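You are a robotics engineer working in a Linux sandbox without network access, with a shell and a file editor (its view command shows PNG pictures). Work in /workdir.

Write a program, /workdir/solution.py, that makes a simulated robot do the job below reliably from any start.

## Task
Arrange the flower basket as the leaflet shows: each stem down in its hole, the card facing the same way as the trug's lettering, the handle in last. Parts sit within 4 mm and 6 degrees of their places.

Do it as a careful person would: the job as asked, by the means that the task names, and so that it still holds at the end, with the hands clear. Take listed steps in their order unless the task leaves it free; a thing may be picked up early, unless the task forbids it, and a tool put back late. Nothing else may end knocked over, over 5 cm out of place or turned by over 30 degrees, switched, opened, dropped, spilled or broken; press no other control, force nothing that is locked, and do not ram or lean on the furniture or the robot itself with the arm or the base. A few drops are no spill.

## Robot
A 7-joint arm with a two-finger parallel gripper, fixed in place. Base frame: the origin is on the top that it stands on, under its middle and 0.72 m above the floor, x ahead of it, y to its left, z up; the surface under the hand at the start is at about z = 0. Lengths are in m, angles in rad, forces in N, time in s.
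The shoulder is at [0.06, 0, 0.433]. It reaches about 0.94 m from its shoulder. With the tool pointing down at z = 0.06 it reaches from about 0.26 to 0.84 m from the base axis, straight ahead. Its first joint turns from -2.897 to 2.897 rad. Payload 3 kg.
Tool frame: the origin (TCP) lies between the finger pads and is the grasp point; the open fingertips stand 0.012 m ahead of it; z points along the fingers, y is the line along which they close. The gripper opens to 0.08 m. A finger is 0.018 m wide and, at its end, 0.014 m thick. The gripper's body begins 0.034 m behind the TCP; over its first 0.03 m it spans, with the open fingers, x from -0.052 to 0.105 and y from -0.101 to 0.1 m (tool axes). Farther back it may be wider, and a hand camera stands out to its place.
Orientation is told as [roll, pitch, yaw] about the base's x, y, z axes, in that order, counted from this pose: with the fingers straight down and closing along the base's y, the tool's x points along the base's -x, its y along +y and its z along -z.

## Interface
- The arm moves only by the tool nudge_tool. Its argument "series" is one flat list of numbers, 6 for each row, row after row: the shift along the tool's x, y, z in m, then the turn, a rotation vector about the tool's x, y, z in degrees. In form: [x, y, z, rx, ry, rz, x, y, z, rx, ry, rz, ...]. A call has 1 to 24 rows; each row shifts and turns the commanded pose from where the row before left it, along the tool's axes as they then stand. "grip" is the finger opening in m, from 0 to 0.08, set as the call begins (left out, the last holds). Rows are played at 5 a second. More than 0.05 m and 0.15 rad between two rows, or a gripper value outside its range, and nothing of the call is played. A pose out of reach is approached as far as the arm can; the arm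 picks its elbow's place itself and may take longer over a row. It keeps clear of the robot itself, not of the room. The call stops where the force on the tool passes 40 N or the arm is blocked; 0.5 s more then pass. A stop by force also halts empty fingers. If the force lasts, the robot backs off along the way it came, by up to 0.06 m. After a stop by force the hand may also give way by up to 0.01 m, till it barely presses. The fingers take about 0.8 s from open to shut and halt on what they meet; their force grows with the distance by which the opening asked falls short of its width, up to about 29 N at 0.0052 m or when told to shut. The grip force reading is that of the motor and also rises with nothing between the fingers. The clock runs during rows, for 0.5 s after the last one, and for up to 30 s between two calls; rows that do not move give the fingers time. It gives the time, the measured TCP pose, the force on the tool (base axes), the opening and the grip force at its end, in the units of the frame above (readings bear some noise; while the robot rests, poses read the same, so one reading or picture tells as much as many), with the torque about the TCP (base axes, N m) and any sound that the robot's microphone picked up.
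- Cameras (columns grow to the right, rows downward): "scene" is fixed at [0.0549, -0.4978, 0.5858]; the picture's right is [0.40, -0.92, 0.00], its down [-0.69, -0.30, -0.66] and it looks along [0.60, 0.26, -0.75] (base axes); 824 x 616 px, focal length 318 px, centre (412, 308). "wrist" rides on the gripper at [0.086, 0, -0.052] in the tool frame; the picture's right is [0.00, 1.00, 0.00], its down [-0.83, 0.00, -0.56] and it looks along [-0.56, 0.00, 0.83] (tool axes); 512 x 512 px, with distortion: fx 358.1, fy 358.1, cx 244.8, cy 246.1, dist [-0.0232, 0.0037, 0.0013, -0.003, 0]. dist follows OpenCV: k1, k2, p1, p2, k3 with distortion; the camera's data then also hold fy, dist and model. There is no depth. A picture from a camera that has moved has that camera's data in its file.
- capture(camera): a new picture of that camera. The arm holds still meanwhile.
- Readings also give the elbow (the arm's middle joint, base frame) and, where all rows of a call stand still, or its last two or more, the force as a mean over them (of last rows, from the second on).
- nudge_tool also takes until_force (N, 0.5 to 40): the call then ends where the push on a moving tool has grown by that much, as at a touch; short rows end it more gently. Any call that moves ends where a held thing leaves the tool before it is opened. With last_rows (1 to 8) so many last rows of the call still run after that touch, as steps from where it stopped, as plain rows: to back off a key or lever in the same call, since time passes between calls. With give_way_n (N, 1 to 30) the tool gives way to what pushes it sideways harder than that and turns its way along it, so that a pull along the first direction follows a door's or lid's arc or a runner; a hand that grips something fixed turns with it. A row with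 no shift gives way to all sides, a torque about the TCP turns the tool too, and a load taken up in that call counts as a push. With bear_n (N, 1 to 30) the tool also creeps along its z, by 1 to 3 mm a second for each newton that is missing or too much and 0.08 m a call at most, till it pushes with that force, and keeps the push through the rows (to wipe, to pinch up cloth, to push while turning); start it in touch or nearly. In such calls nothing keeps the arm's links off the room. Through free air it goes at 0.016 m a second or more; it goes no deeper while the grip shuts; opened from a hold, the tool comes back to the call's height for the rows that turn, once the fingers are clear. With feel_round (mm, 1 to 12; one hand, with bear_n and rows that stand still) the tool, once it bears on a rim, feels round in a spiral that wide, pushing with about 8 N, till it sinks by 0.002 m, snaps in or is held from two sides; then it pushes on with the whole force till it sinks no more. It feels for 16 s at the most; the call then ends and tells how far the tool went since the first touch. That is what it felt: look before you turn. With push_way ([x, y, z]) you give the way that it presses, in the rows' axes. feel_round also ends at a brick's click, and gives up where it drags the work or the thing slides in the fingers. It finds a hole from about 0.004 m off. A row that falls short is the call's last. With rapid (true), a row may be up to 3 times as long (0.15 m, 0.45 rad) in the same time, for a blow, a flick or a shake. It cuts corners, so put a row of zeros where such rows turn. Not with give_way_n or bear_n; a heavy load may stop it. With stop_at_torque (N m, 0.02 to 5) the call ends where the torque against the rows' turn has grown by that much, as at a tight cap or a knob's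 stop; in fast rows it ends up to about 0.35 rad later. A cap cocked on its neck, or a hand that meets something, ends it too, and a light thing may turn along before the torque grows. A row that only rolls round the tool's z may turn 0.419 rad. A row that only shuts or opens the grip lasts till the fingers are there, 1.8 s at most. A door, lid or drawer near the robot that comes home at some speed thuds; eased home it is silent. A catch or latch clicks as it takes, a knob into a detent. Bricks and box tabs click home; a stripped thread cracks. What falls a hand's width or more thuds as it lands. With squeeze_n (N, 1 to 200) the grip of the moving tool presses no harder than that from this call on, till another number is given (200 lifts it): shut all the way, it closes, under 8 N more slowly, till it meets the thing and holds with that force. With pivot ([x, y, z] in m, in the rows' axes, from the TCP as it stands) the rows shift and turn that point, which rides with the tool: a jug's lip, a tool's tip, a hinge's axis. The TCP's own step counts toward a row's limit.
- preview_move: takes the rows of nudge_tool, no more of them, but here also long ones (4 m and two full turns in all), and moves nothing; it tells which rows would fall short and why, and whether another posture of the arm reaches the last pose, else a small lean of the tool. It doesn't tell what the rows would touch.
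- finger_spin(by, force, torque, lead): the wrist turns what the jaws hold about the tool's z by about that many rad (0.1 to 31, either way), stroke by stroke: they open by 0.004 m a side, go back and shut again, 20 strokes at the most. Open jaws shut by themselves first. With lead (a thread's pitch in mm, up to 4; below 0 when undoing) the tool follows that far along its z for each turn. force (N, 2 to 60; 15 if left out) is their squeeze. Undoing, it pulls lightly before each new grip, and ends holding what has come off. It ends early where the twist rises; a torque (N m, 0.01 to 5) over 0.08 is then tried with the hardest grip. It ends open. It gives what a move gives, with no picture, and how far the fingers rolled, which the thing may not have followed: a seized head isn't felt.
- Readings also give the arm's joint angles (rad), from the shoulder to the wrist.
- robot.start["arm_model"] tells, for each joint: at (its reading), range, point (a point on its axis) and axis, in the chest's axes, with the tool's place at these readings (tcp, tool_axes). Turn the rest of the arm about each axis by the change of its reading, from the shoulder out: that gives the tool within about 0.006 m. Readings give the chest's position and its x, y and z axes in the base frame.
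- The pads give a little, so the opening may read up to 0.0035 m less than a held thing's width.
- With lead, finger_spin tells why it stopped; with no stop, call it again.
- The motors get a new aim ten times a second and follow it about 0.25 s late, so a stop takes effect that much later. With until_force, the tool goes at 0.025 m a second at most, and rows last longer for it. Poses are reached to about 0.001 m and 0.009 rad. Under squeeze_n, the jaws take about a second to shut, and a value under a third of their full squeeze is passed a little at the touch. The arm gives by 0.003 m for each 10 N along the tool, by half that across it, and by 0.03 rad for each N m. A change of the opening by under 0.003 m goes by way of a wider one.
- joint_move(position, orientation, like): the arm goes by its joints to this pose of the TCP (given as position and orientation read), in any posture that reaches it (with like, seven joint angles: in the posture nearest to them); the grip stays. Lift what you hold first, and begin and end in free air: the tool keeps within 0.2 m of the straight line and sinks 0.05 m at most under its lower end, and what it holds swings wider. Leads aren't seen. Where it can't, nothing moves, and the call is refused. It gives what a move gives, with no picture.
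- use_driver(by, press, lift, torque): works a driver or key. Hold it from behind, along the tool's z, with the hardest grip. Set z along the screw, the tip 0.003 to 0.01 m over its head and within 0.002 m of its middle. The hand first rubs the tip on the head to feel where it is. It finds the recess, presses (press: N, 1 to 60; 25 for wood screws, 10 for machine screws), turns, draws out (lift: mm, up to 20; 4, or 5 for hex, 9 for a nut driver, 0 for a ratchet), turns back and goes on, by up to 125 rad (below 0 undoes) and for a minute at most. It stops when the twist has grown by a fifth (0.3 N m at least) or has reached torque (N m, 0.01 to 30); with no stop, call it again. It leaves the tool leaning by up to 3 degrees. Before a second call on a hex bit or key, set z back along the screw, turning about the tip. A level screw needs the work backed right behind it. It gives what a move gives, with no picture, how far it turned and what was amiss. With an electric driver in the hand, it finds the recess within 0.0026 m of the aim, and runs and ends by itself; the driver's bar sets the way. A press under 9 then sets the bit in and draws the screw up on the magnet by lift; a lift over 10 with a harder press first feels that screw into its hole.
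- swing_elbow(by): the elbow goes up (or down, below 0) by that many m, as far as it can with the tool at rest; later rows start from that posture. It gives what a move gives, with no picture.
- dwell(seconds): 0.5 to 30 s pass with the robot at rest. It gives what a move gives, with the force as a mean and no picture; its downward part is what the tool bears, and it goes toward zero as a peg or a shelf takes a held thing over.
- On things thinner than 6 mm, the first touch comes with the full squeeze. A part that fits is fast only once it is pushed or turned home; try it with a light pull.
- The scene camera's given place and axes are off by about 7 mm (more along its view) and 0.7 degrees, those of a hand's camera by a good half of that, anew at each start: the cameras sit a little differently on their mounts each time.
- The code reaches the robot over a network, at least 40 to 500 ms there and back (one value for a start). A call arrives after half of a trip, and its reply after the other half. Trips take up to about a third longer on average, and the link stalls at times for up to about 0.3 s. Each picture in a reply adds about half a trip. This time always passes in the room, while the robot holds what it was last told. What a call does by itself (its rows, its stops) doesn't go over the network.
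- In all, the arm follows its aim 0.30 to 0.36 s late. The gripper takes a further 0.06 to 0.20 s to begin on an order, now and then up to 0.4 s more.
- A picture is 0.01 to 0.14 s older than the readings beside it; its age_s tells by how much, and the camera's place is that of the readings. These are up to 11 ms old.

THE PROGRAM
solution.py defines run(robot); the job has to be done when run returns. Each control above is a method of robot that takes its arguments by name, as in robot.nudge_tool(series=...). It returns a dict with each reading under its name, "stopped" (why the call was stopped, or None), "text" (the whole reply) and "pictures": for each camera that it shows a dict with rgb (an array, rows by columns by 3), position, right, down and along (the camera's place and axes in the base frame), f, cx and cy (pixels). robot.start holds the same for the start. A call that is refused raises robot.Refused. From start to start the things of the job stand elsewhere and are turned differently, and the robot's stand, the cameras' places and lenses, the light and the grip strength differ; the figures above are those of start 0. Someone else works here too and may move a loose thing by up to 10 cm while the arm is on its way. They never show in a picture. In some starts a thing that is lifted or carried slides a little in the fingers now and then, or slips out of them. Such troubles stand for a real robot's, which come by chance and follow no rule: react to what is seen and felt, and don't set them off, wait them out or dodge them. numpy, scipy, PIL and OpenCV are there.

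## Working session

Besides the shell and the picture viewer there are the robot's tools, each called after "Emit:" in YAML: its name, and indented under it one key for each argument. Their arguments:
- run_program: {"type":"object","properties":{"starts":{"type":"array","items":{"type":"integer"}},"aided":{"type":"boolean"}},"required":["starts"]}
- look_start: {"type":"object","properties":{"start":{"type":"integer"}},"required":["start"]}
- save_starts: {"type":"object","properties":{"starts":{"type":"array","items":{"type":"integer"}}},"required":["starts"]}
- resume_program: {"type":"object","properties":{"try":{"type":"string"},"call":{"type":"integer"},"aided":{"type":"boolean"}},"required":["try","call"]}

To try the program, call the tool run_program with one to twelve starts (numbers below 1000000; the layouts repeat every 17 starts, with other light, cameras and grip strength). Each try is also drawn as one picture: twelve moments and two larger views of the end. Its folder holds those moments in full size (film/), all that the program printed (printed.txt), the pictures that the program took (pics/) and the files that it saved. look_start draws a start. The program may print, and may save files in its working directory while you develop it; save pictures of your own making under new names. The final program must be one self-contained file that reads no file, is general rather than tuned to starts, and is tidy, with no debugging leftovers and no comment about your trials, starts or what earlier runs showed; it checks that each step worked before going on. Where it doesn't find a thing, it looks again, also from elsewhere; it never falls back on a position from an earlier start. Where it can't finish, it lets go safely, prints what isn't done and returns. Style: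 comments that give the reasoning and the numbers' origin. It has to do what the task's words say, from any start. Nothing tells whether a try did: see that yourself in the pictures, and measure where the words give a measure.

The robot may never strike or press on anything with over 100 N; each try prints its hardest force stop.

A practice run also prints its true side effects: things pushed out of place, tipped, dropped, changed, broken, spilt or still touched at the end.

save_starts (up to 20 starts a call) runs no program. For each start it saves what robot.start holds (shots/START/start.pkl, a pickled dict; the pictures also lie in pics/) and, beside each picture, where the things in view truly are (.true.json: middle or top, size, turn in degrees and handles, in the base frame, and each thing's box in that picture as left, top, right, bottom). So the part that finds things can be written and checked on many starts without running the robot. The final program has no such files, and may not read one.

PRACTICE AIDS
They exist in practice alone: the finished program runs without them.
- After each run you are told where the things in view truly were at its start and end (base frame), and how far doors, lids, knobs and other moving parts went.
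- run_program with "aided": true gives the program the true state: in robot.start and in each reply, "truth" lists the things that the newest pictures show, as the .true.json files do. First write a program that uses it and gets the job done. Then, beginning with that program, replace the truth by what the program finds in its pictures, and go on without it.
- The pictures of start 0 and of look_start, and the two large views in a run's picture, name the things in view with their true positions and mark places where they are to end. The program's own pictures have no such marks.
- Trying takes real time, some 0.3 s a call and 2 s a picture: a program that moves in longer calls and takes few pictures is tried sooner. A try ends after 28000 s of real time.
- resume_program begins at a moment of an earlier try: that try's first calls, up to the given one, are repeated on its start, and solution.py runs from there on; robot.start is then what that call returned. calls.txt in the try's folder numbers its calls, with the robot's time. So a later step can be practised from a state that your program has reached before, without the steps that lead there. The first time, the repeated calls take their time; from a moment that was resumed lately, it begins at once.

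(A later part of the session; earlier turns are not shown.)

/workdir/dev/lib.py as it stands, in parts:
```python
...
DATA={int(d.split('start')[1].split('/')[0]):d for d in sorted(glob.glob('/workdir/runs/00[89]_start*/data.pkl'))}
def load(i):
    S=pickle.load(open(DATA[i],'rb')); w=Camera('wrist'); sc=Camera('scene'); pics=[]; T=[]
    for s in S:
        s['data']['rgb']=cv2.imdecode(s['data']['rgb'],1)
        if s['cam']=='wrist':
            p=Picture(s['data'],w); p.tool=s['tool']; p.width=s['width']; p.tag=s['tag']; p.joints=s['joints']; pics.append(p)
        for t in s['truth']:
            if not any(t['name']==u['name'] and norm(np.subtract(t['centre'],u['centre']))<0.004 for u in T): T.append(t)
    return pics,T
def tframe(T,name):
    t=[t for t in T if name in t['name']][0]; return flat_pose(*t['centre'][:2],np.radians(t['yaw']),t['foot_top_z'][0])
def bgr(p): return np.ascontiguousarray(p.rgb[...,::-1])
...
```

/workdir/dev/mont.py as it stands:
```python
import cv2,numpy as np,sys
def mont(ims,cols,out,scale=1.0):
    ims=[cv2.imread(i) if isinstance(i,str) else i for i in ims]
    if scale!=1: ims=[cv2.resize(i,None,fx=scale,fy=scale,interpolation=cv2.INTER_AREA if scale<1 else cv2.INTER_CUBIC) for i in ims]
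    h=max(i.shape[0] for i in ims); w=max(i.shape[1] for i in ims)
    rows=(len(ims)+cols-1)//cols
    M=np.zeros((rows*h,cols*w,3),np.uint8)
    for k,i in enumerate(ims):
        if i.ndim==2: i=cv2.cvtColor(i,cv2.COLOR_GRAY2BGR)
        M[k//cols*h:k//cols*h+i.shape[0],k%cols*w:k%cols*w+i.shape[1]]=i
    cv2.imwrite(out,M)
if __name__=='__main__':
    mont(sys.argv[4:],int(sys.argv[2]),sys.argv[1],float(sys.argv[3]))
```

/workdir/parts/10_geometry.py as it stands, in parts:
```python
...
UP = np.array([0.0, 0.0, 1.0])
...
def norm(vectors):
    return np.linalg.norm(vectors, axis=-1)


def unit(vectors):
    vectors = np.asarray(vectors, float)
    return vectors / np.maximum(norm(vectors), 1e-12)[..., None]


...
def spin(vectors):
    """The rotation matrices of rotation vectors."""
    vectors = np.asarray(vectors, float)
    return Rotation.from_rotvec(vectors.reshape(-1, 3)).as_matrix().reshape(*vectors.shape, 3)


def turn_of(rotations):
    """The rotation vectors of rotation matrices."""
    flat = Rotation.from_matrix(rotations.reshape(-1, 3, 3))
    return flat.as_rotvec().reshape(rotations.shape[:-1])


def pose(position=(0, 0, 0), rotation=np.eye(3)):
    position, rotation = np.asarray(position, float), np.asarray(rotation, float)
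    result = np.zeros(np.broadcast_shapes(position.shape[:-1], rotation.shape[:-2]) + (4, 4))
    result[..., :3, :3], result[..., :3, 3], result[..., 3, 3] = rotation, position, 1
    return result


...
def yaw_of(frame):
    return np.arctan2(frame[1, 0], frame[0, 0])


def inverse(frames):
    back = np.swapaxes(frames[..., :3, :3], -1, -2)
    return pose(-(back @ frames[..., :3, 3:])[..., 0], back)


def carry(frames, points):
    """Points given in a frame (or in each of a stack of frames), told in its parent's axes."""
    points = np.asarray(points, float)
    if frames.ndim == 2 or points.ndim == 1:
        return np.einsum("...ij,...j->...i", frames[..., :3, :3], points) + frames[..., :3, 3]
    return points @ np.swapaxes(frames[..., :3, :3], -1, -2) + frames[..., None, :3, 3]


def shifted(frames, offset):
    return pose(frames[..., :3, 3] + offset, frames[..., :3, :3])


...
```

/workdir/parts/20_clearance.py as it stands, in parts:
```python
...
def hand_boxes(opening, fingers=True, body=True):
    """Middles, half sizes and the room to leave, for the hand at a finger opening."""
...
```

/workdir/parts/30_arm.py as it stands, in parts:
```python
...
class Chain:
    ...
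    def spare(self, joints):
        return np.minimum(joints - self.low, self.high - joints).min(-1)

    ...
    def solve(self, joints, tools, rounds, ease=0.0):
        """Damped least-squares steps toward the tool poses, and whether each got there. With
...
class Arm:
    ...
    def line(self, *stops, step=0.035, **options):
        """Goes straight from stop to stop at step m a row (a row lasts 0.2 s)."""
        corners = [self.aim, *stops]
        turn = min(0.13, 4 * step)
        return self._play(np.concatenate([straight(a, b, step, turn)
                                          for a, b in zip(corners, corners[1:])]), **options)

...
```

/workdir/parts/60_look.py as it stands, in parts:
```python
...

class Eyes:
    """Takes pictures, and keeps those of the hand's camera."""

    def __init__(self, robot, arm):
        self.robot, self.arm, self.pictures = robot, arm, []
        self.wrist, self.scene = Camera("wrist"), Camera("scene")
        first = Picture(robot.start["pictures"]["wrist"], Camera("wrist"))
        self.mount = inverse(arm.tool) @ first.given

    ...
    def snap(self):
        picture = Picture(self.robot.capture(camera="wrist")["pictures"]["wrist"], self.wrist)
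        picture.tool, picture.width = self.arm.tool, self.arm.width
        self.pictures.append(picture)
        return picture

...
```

View /workdir/tmp/m.png

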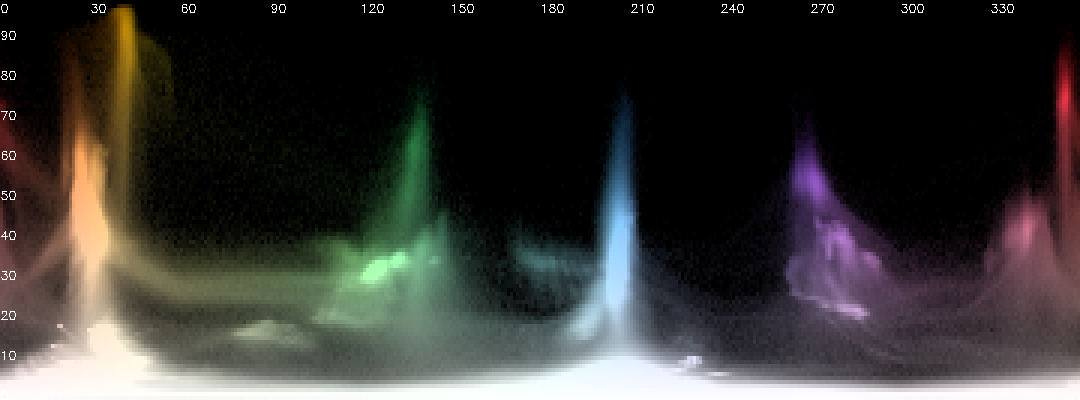

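```bash
cd /workdir; cat > parts/40_picture.py <<'E'


# ---------------------------------------------------------------------------------------------
# Pictures: where their pixels look, and what colour they are.
# ---------------------------------------------------------------------------------------------

# Hue, how far it may be off, and the least and most saturation of each material, read from
# pictures with the colour cast taken out. The table and the walls stay under 0.1 of saturation.
COLOURS = {"blue": (205, 18, 0.20, 2), "green": (132, 32, 0.18, 2), "wood": (28, 13, 0.25, 0.78),
           "yellow": (44, 12, 0.62, 2), "purple": (272, 24, 0.22, 2), "pink": (334, 14, 0.22, 0.58),
           "red": (353, 11, 0.55, 2), "brown": (20, 12, 0.45, 2)}


def ramp(values, level, width):
    """Goes from 0 to 1 as values pass level, over width."""
    return np.clip((values - level) / width + 0.5, 0, 1)


class Camera:
    """What is learnt about one camera in this run: colour cast, exposure and mounting error."""

    def __init__(self):
        self.error, self.balance, self.table = np.eye(4), None, None

    def learn_colours(self, rgb):
        """Takes the darker greys of a picture for the table."""
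        pixels = rgb[::4, ::4].reshape(-1, 3) + 1.0
        top = pixels.max(1)
        grey = pixels[(pixels.min(1) > 0.72 * top) & (top > 30)]
        grey = grey[grey[:, 1] < 1.5 * np.percentile(grey[:, 1], 15)]
        self.balance, self.table = np.median(grey[:, 1:2] / grey, 0), np.median(grey[:, 1])


class Picture:
    def __init__(self, data, camera):
        self.camera, self.rgb = camera, np.ascontiguousarray(data["rgb"], np.uint8)
        axes = np.column_stack([data["right"], data["down"], data["along"]])
        self.given = pose(data["position"], Rotation.from_matrix(axes).as_matrix())
        self.focal = np.array([data["f"], data.get("fy", data["f"])], float)
        self.centre = np.array([data["cx"], data["cy"]], float)
        self.lens = np.array(data.get("dist", np.zeros(5)), float)
        self.size = np.array(self.rgb.shape[1::-1])
        self.clear = np.full(self.rgb.shape[:2], 255, np.uint8)  # 0 where the fingers are
        self.masks = {}
        if camera.balance is None:
            camera.learn_colours(self.rgb)

    @property
    def frame(self):
        return self.given @ self.camera.error

    @property
    def eye(self):
        return self.frame[:3, 3]

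    def _bend(self, plane):
        k1, k2, p1, p2, k3 = self.lens
        x, y = plane[..., 0], plane[..., 1]
        r2 = x * x + y * y
        radial = 1 + r2 * (k1 + r2 * (k2 + r2 * k3))
        return np.stack([x * radial + 2 * p1 * x * y + p2 * (r2 + 2 * x * x),
                         y * radial + p1 * (r2 + 2 * y * y) + 2 * p2 * x * y], -1)

    def pixels(self, points):
        """Where points fall in the picture; outside it if they are behind the camera."""
        local = (points - self.eye) @ self.frame[:3, :3]
        plane = np.where(local[..., 2:] > 0.005, local[..., :2] / np.maximum(local[..., 2:], 0.005), 2)
        return self._bend(np.clip(plane, -2, 2)) * self.focal + self.centre

    def rays(self, pixels):
        plane = bent = (np.asarray(pixels, float) - self.centre) / self.focal
        for _ in range(4):
            plane = plane + bent - self._bend(plane)
        return unit(np.concatenate([plane, np.ones_like(plane[..., :1])], -1)) @ self.frame[:3, :3].T

    def scale(self, points):
        """Pixels to a metre at these points."""
        return self.focal[0] / np.maximum((points - self.eye) @ self.frame[:3, 2], 0.01)

    def blank(self, points):
        """Leaves out the part of the picture that a convex body covers, with 4 pixels to spare."""
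        hull = cv2.convexHull(self.pixels(points).round().astype(np.int32))
        cv2.fillConvexPoly(self.clear, hull, 0)
        cv2.polylines(self.clear, [hull], True, 0, 8)

    def shows(self, pixels):
        return self.sample(self.clear, pixels) > 0.99

    @staticmethod
    def sample(image, pixels):
        """An image's values between its pixels, with 255 as 1; 0 outside it."""
        count = pixels.size // 2
        rows = np.zeros((count // 4096 + 1, min(count + 1, 4096), 2), np.float32)  # remap's size limit
        rows.reshape(-1, 2)[:count] = pixels.reshape(-1, 2)
        values = cv2.remap(image, rows, None, cv2.INTER_LINEAR).reshape(-1, *image.shape[2:])
        return values[:count].reshape(pixels.shape[:-1] + image.shape[2:]) / np.float32(255)

    def hsv(self):
        """Hue in degrees, saturation, and brightness against the table's, without the cast."""
        smooth = cv2.GaussianBlur(self.rgb * self.camera.balance.astype(np.float32), (0, 0), 0.7)
        hue, saturation, value = cv2.split(cv2.cvtColor(smooth + 3, cv2.COLOR_RGB2HSV))
        return hue, saturation, value / np.float32(self.camera.table)

    def mask(self, colour):
        """How well each pixel fits a colour, from 0 to 255."""
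        if not self.masks:
            hue, saturation, value = self.hsv()
            fits = {name: ramp(-np.abs((hue - middle + 180) % 360 - 180), -off, 0.4 * off)
                    * ramp(saturation, least, 0.1) * ramp(-saturation, -most, 0.1)
                    for name, (middle, off, least, most) in COLOURS.items()}
            # Paper and petals are at least 1.3 times as bright as the table.
            fits["pale"] = ramp(-saturation, -0.27, 0.08) * ramp(value, 1.3, 0.3)
            fits["table"] = ramp(-saturation, -0.2, 0.1) * ramp(-value, -1.3, 0.3)
            self.masks = {name: (255 * fit).astype(np.uint8) for name, fit in fits.items()}
        return self.masks[colour]
E
cat > parts/70_fit.py <<'E'


# ---------------------------------------------------------------------------------------------
# Fitting a thing's outline to pictures.
# ---------------------------------------------------------------------------------------------


def outline(parts, frame, picture):
    """Points along the outline of a thing as a picture sees it, each with a second point a
    little farther along, and with the index of its part."""
    hulls, found = [], []
    for index, part in enumerate(parts):
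        points = carry(frame, part.points)
        local = (points - picture.eye) @ picture.frame[:3, :3]
        if local[:, 2].min() < 0.008:
            continue
        plane = local[:, :2] / local[:, 2:]
        order = cv2.convexHull(plane.astype(np.float32), returnPoints=False)[:, 0]
        ring = np.append(order, order[0])
        sides = np.diff(plane[ring], axis=0)
        outward = unit(sides[:, ::-1] * (1, -1))
        hulls.append((outward, (outward * plane[order]).sum(1)))
        steps = np.diff(points[ring], axis=0)
        run = np.concatenate([[0], np.cumsum(norm(steps))])
        at = np.arange(part.spacing / 2, run[-1], part.spacing)
        side = np.searchsorted(run, at) - 1
        along = unit(steps)[side]
        found.append((points[order][side] + along * (at - run[side])[:, None], along, index))
    result = [(np.zeros((0, 3)), np.zeros((0, 3)), np.zeros(0, int))]
    for own, (points, along, index) in enumerate(found):
        local = (points - picture.eye) @ picture.frame[:3, :3]
        free = np.ones(len(points), bool)
        for outward, limits in hulls[:own] + hulls[own + 1:]:
            free &= (local[:, :2] / local[:, 2:] @ outward.T - limits).max(1) > 0.5 / picture.focal[0]
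        result.append((points[free], points[free] + 0.001 * along[free], np.full(free.sum(), index)))
    return [np.concatenate(column) for column in zip(*result)]


def edges(parts, frame, picture, reach):
    """Looks across a thing's outline, by reach m or 2 pixels at least, for where its colour ends.
    Gives the outline's points, how fast each one's pixel goes outward as the point moves
    (pixels a metre), how far out the edge lies (pixels), and how sure that is (0: no edge)."""
    points, ahead, which = outline(parts, frame, picture)
    pixels = picture.pixels(points)
    seen = picture.shows(pixels)
    points, pixels, which = points[seen], pixels[seen], which[seen]
    if not len(points):
        return points, points, np.zeros(0), np.zeros(0)
    along = unit(picture.pixels(ahead[seen]) - pixels)
    outward = along[:, ::-1] * (1, -1)
    slopes = (picture.pixels(points[:, None] + 1e-4 * np.eye(3)) - pixels[:, None]) @ outward[..., None]
    span = np.clip(reach * picture.scale(points), 2, 30)[:, None]
    steps = np.arange(-np.ceil(span.max()) - 4, np.ceil(span.max()) + 4.1, 0.5)
    lines = pixels[:, None] + steps[:, None] * outward[:, None]
    fit = np.zeros(lines.shape[:2])
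    for index in np.unique(which):
        fit[which == index] = picture.sample(picture.mask(parts[index].colour), lines[which == index])
    drop = ndimage.correlate1d(fit, np.array([1, 1, 1, 1, 1, 0, -1, -1, -1, -1, -1]) / 5)
    drop *= (np.abs(steps) <= span) & ndimage.minimum_filter1d(picture.shows(lines), 9)
    best = (drop * (1 - 0.4 * (steps / span) ** 2)).argmax(1)
    # The colour's end is only good to a pixel; the steepest change near it is good to a fifth.
    strip = sum(picture.sample(picture.rgb, lines + shift * along[:, None]) for shift in (-1, 0, 1))
    change = (ndimage.gaussian_filter1d(np.sqrt(strip), 1.2, axis=1, order=1) ** 2).sum(-1)
    offset = steps[best]
    for width in (1.5, 1.0, 1.0):
        near = change * np.exp(-0.5 * ((steps - offset[:, None]) / width) ** 2) + 1e-12
        offset = near @ steps / near.sum(1)
    sure = ramp(drop[np.arange(len(best)), best], 0.45, 0.4)
    return points, slopes[..., 0] / 1e-4, offset, sure * np.array([part.trust for part in parts])[which]


def nudged(frame, step):
    return frame @ pose(step[:3], spin(step[3:]))


def fit_outlines(jobs, reaches, camera=None):
    """Moves things, and if a camera is given its mounting error too, till outlines and edges
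    agree. Each job is (thing, pictures, how far its pose may be off along and about its own
    axes). There is a round for each reach. Returns the share of each outline that was found."""
    # The data sheet's figures for a hand's camera: 4 mm and 0.4 degrees.
    doubts = [doubt for _, _, doubt in jobs] + [(0.004,) * 3 + (0.007,) * 3] * (camera is not None)
    firmness, moved = 1 / np.concatenate(doubts) ** 2, np.zeros(6 * len(doubts))
    for reach in reaches:
        rows, offsets, sures, spans, owners = [np.zeros((0, len(moved)))], [], [], [], []
        for index, (thing, pictures, _) in enumerate(jobs):
            for picture in pictures:
                points, slopes, offset, sure = edges(thing.kind.parts, thing.frame, picture, reach)
                row = np.zeros((len(points), len(doubts), 6))
                riders = [(index, thing.frame, 1)] + [(-1, picture.frame, -1)] * (camera is not None)
                for slot, frame, sign in riders:
                    turning = np.cross(points - frame[:3, 3], slopes)
                    row[:, slot] = sign * np.hstack([slopes @ frame[:3, :3], turning @ frame[:3, :3]])
                rows.append(row.reshape(len(points), len(moved)))
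                offsets += list(offset)
                sures += list(sure)
                spans += list(np.maximum(reach * picture.scale(points), 2))
                owners += [index] * len(points)
        rows, offsets, sures, spans, owners = np.concatenate(rows), *map(np.array, (offsets, sures, spans, owners))
        step = np.zeros_like(moved)
        for share in (0.6, 0.45, 0.3, 0.3):  # edges far from the others' consensus count less and less
            weights = sures / (1 + ((offsets - rows @ step) / (share * spans)) ** 2) ** 2
            step = np.linalg.solve(rows.T * weights @ rows + np.diag(firmness),
                                   rows.T * weights @ offsets - firmness * moved)
        moved += step
        for (thing, _, _), own in zip(jobs, step.reshape(-1, 6)):
            thing.frame = nudged(thing.frame, own)
        if camera is not None:
            camera.error = nudged(camera.error, step[-6:])
    agree = (sures > 0) & (np.abs(offsets - rows @ step) < 0.7 * spans)
    return [agree[owners == index].sum() / max((owners == index).sum(), 8) for index in range(len(jobs))]
E
cat > parts/65_things.py <<'E'


Part = namedtuple("Part", "colour points spacing trust", defaults=(0.004, 1.0))
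Kind = namedtuple("Kind", "name parts")


def corners(low, high):
    return np.array(list(itertools.product(*zip(low, high))), float)


class Thing:
    def __init__(self, kind, frame):
        self.kind, self.frame = kind, frame

TRUG = Kind("trug", [Part("blue", corners((-0.1255, -0.0375, 0), (0.1255, 0.0375, 0.05)))])
BRICK = Kind("brick", [Part("green", corners((-0.1, -0.027, 0), (0.1, 0.027, 0.058)))])
STANDING = (0.02, 0.02, 1e-5, 1e-5, 1e-5, 0.2)
E
python3 - <<'E'
p='/workdir/dev/lib.py'
s=open(p).read()
s=s.replace("w=Camera('wrist'); sc=Camera('scene');","w=Camera();").replace("p.joints=s['joints'];","p.joints=s['joints']; blank_fingers(p,p.tool,p.width);")
open(p,'w').write(s)
p='/workdir/parts/60_look.py'
s=open(p).read()
s=s.replace('Camera("wrist"), Camera("scene")','Camera(), Camera()').replace('Camera("wrist")','Camera()')
s=s.replace('''        picture.tool, picture.width = self.arm.tool, self.arm.width
''','''        blank_fingers(picture, self.arm.tool, self.arm.width)
''')
s=s.replace('''class Eyes:''','''def blank_fingers(picture, tool, width):
    for middle, half, _ in zip(*hand_boxes(width, body=False)):
        picture.blank(carry(tool, corners(middle - half, middle + half)))


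class Eyes:''')
open(p,'w').write(s)
E
cat > dev/t_cal.py <<'E'
exec(open('/workdir/dev/lib.py').read())
out={}
for i in DATA:
    pics,T=load(i); cam=pics[0].camera
    t0=time.time()
    tr=Thing(TRUG,tframe(T,'trug')); br=Thing(BRICK,tframe(T,'brick'))
    use=[p for p in pics if p.tag in ('trug','brick','survey')]
    q=fit_outlines([(tr,use,STANDING),(br,use,STANDING)],(0.012,0.008,0.005,0.003,0.002,0.001,0.001),cam)
    def d(t,n): e=inverse(tframe(T,n))@t.frame; return np.round([*e[:2,3]*1000,np.degrees(yaw_of(e))],1)
    e1=cam.error.copy(); out[i]=e1
    res=[]
    for t in (tr,br):
        E=[edges(t.kind.parts,t.frame,p,0.001) for p in use if p.tag!='survey']; o=np.concatenate([e[2][e[3]>0.5] for e in E]); res+=[np.median(o),o.std()]
    cam.error=np.eye(4); tr2=Thing(TRUG,tframe(T,'trug'))
    fit_outlines([(tr2,[p for p in pics if p.tag=='trug'],STANDING)],(0.012,0.008,0.005,0.003,0.002,0.001,0.001),cam)
    e=inverse(e1)@cam.error
    print(i,np.round(q,2),'cam',np.round(e1[:3,3]*1000,1),np.round(np.degrees(turn_of(e1[:3,:3])),2),d(tr,'trug'),d(br,'brick'),np.round(res,2),'| trug only',np.round(e[:3,3]*1000,1),np.round(np.degrees(turn_of(e[:3,:3])),2))
pickle.dump(out,open('/workdir/dev/cal.pkl','wb'))
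E
python3 dev/t_cal.py
```

```text
0 [0.96 0.89] cam [ 2.   4.5 -1.3] [-0.01  0.37  0.03] [-0.3 -1.3 -0.4] [0.8 0.1 0. ] [-0.    0.47 -0.56  0.65] | trug only [ 0.2 -0.   0. ] [ 0.   -0.02 -0.26]
4 [0.95 0.82] cam [-2.6 -1.2 10.7] [ 0.02 -0.4   0.15] [-0.4 -0.1 -0.1] [-0.2  0.3 -0. ] [-0.02  0.43 -0.64  0.69] | trug only [-0.6 -0.7  0.2] [-0.14  0.15 -0.12]
6 [0.89 0.9 ] cam [-0.2 -3.4  8. ] [ 0.01  0.17 -0.12] [0.7 0.1 0.3] [-0.5  0.2  0.2] [ 0.04  0.52 -0.47  0.6 ] | trug only [-0.6  0.3  0.4] [ 0.04  0.1  -0.22]
1 [0.97 0.94] cam [-2.4 -0.7 -5.1] [-0.22 -0.07  0.02] [-0.1 -0.4  0.1] [ 0.5  0.7 -0.1] [-0.02  0.62 -0.39  0.5 ] | trug only [-0.5 -0.2  0.3] [-0.03  0.14 -0.03]
10 [0.95 0.85] cam [-0.5  0.9 -0.3] [-0.23 -0.24  0.12] [ 0.2 -0.2  0.1] [ 0.1 -0.8  0.6] [ 0.07  0.51 -0.55  0.86] | trug only [-1.   0.7  0.2] [0.13 0.17 0.14]
12 [0.96 0.92] cam [-3.1  0.9 -1.7] [-0.11  0.33 -0.18] [ 0.8  0.1 -0.3] [-1.  -1.2  0.3] [ 0.06  0.4  -0.47  0.82] | trug only [ 0.6 -0.4  0.1] [-0.07 -0.08 -0.17]
14 [0.96 0.87] cam [ 0.7  4.2 -2.7] [-0.15  0.05 -0.17] [ 0.4  0.1 -0.2] [-0.1 -1.   0.2] [ 0.05  0.57 -0.48  0.88] | trug only [ 0.6 -0.3  0.2] [-0.03 -0.14  0.33]
15 [0.95 0.96] cam [-3.  -0.7 -3.1] [-0.04  0.22 -0.2 ] [-0.  -0.3  0. ] [-0.7 -0.2 -0.3] [ 0.    0.48 -0.28  0.53] | trug only [ 0.1 -0.6  0.1] [-0.13 -0.02  0.03]
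2 [0.96 0.81] cam [-2.3 -6.5 10.9] [ 0.38  0.14 -0.09] [-0.6 -0.5 -0.1] [ 0.4  0.  -0.1] [-0.14  0.48 -0.5   0.8 ] | trug only [-0.6 -0.2 -0. ] [-0.05  0.12 -0.2 ]
3 [0.95 0.79] cam [ 0.  -3.2  4.7] [-0.19  0.31  0.06] [-0.2 -0.4  0.2] [ 0.3  0.8 -0.2] [ 0.11  0.48 -0.5   0.92] | trug only [0.9 0.6 0.1] [ 0.09 -0.22  0.3 ]
5 [0.94 0.9 ] cam [2.8 7.  6.5] [-0.09  0.37  0.08] [-0.1 -0.2 -0.5] [ 0.2 -0.2 -0. ] [ 0.05  0.58 -0.4   0.57] | trug only [ 0.4 -0.1  0.2] [-0.04 -0.09  0.08]
7 [0.99 0.96] cam [ 0.4 -1.4 -3.9] [0.18 0.18 0.45] [-0.7 -0.1  0.1] [-1.3 -0.3 -0.5] [-0.04  0.43 -0.41  0.41] | trug only [0.1 0.5 0.2] [ 0.11  0.01 -0.5 ]
8 [0.94 0.9 ] cam [-1.2 -4.3 -2.7] [-0.23  0.08 -0.13] [ 0.6 -0.5 -0.2] [-0.6  1.2  0.4] [-0.08  0.39 -0.52  0.69] | trug only [-0.3  0.5 -0. ] [ 0.11  0.07 -0.14]
9 [0.97 0.9 ] cam [-0.9 -1.4 -0.7] [0.29 0.24 0.35] [-0.3  0.3  0.2] [ 0.2 -0.3 -0.1] [-0.    0.51 -0.86  0.88] | trug only [-0.2 -0.4  0.1] [-0.07  0.05 -0.15]
```

```bash
cd /workdir; cat >> dev/lib.py <<'E'
def cload(i):
    pics,T=load(i); pics[0].camera.error=pickle.load(open('/workdir/dev/cal.pkl','rb'))[i]; return pics,T
def rect(p,frame,u,v,xr,yr,res,grid=0.01,gain=1.0):
    """plane through frame's origin spanned by local axes u,v"""
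    X,Y=np.meshgrid(np.arange(xr[0],xr[1],res),np.arange(yr[1],yr[0],-res))
    P=carry(frame,X[...,None]*np.array(u,float)+Y[...,None]*np.array(v,float))
    im=cv2.remap(bgr(p),p.pixels(P).astype(np.float32),None,cv2.INTER_CUBIC)
    im=np.clip(im*gain,0,255).astype(np.uint8)
    if grid:
        for x in np.arange(np.ceil(xr[0]/grid),xr[1]/grid):
            c=int(round((x*grid-xr[0])/res)); cv2.line(im,(c,0),(c,5),(0,255,255))
            if x%2==0: cv2.putText(im,'%d'%round(x*grid*1000),(c-10,15),0,0.3,(0,255,255))
            for y in np.arange(np.ceil(yr[0]/grid),yr[1]/grid):
                r=int(round((yr[1]-y*grid)/res)); im[min(r,im.shape[0]-1),min(c,im.shape[1]-1)]=(0,255,255)
        for y in np.arange(np.ceil(yr[0]/grid),yr[1]/grid):
            r=int(round((yr[1]-y*grid)/res)); cv2.line(im,(0,r),(5,r),(0,255,255))
            if y%2==0: cv2.putText(im,'%d'%round(y*grid*1000),(6,r+3),0,0.3,(0,255,255))
    return im
E
python3 - <<'E'
exec(open('/workdir/dev/lib.py').read())
pics,T=cload(15)
ims=[]
X,Y,Z=np.eye(3)
H=tframe(T,'cane'); H[2,3]=0
hp=[p for p in pics if p.tag=='handle']
ims.append(rect(hp[0],H,X,Z,(-0.14,0.14),(0,0.225),0.0004,gain=1.4))
F=tframe(T,'flower board')
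def best(pt): return max(pics,key=lambda p:(unit(p.eye-pt)[2]-norm(p.eye-pt))*1+5*p.shows(p.pixels(carry(F,corners((-.14,-.1,0),(.14,.1,0.03))))).mean())
ims.append(rect(best(F[:3,3]),shifted(F,0.034*UP),X,Y,(-0.16,0.16),(-0.12,0.12),0.00045,gain=1.3))
B=tframe(T,'handle board')
F=B
ims.append(rect(best(B[:3,3]),shifted(B,0.036*UP),X,Y,(-0.16,0.16),(-0.02,0.12),0.00045,gain=1.3))
C=tframe(T,'card'); C[2,3]=0
ims.append(np.hstack([rect(p,C,X,Z,(-0.035,0.035),(0.02,0.09),0.0002,gain=1.4) for p in hp]))
mont(ims,2,'/workdir/tmp/m.png')
print(inverse(B)@H[:,3],inverse(B)@C[:,3])
E
```

```text
[-0.0003  0.0697  0.      1.    ] [-0.0009  0.0223  0.      1.    ]
```

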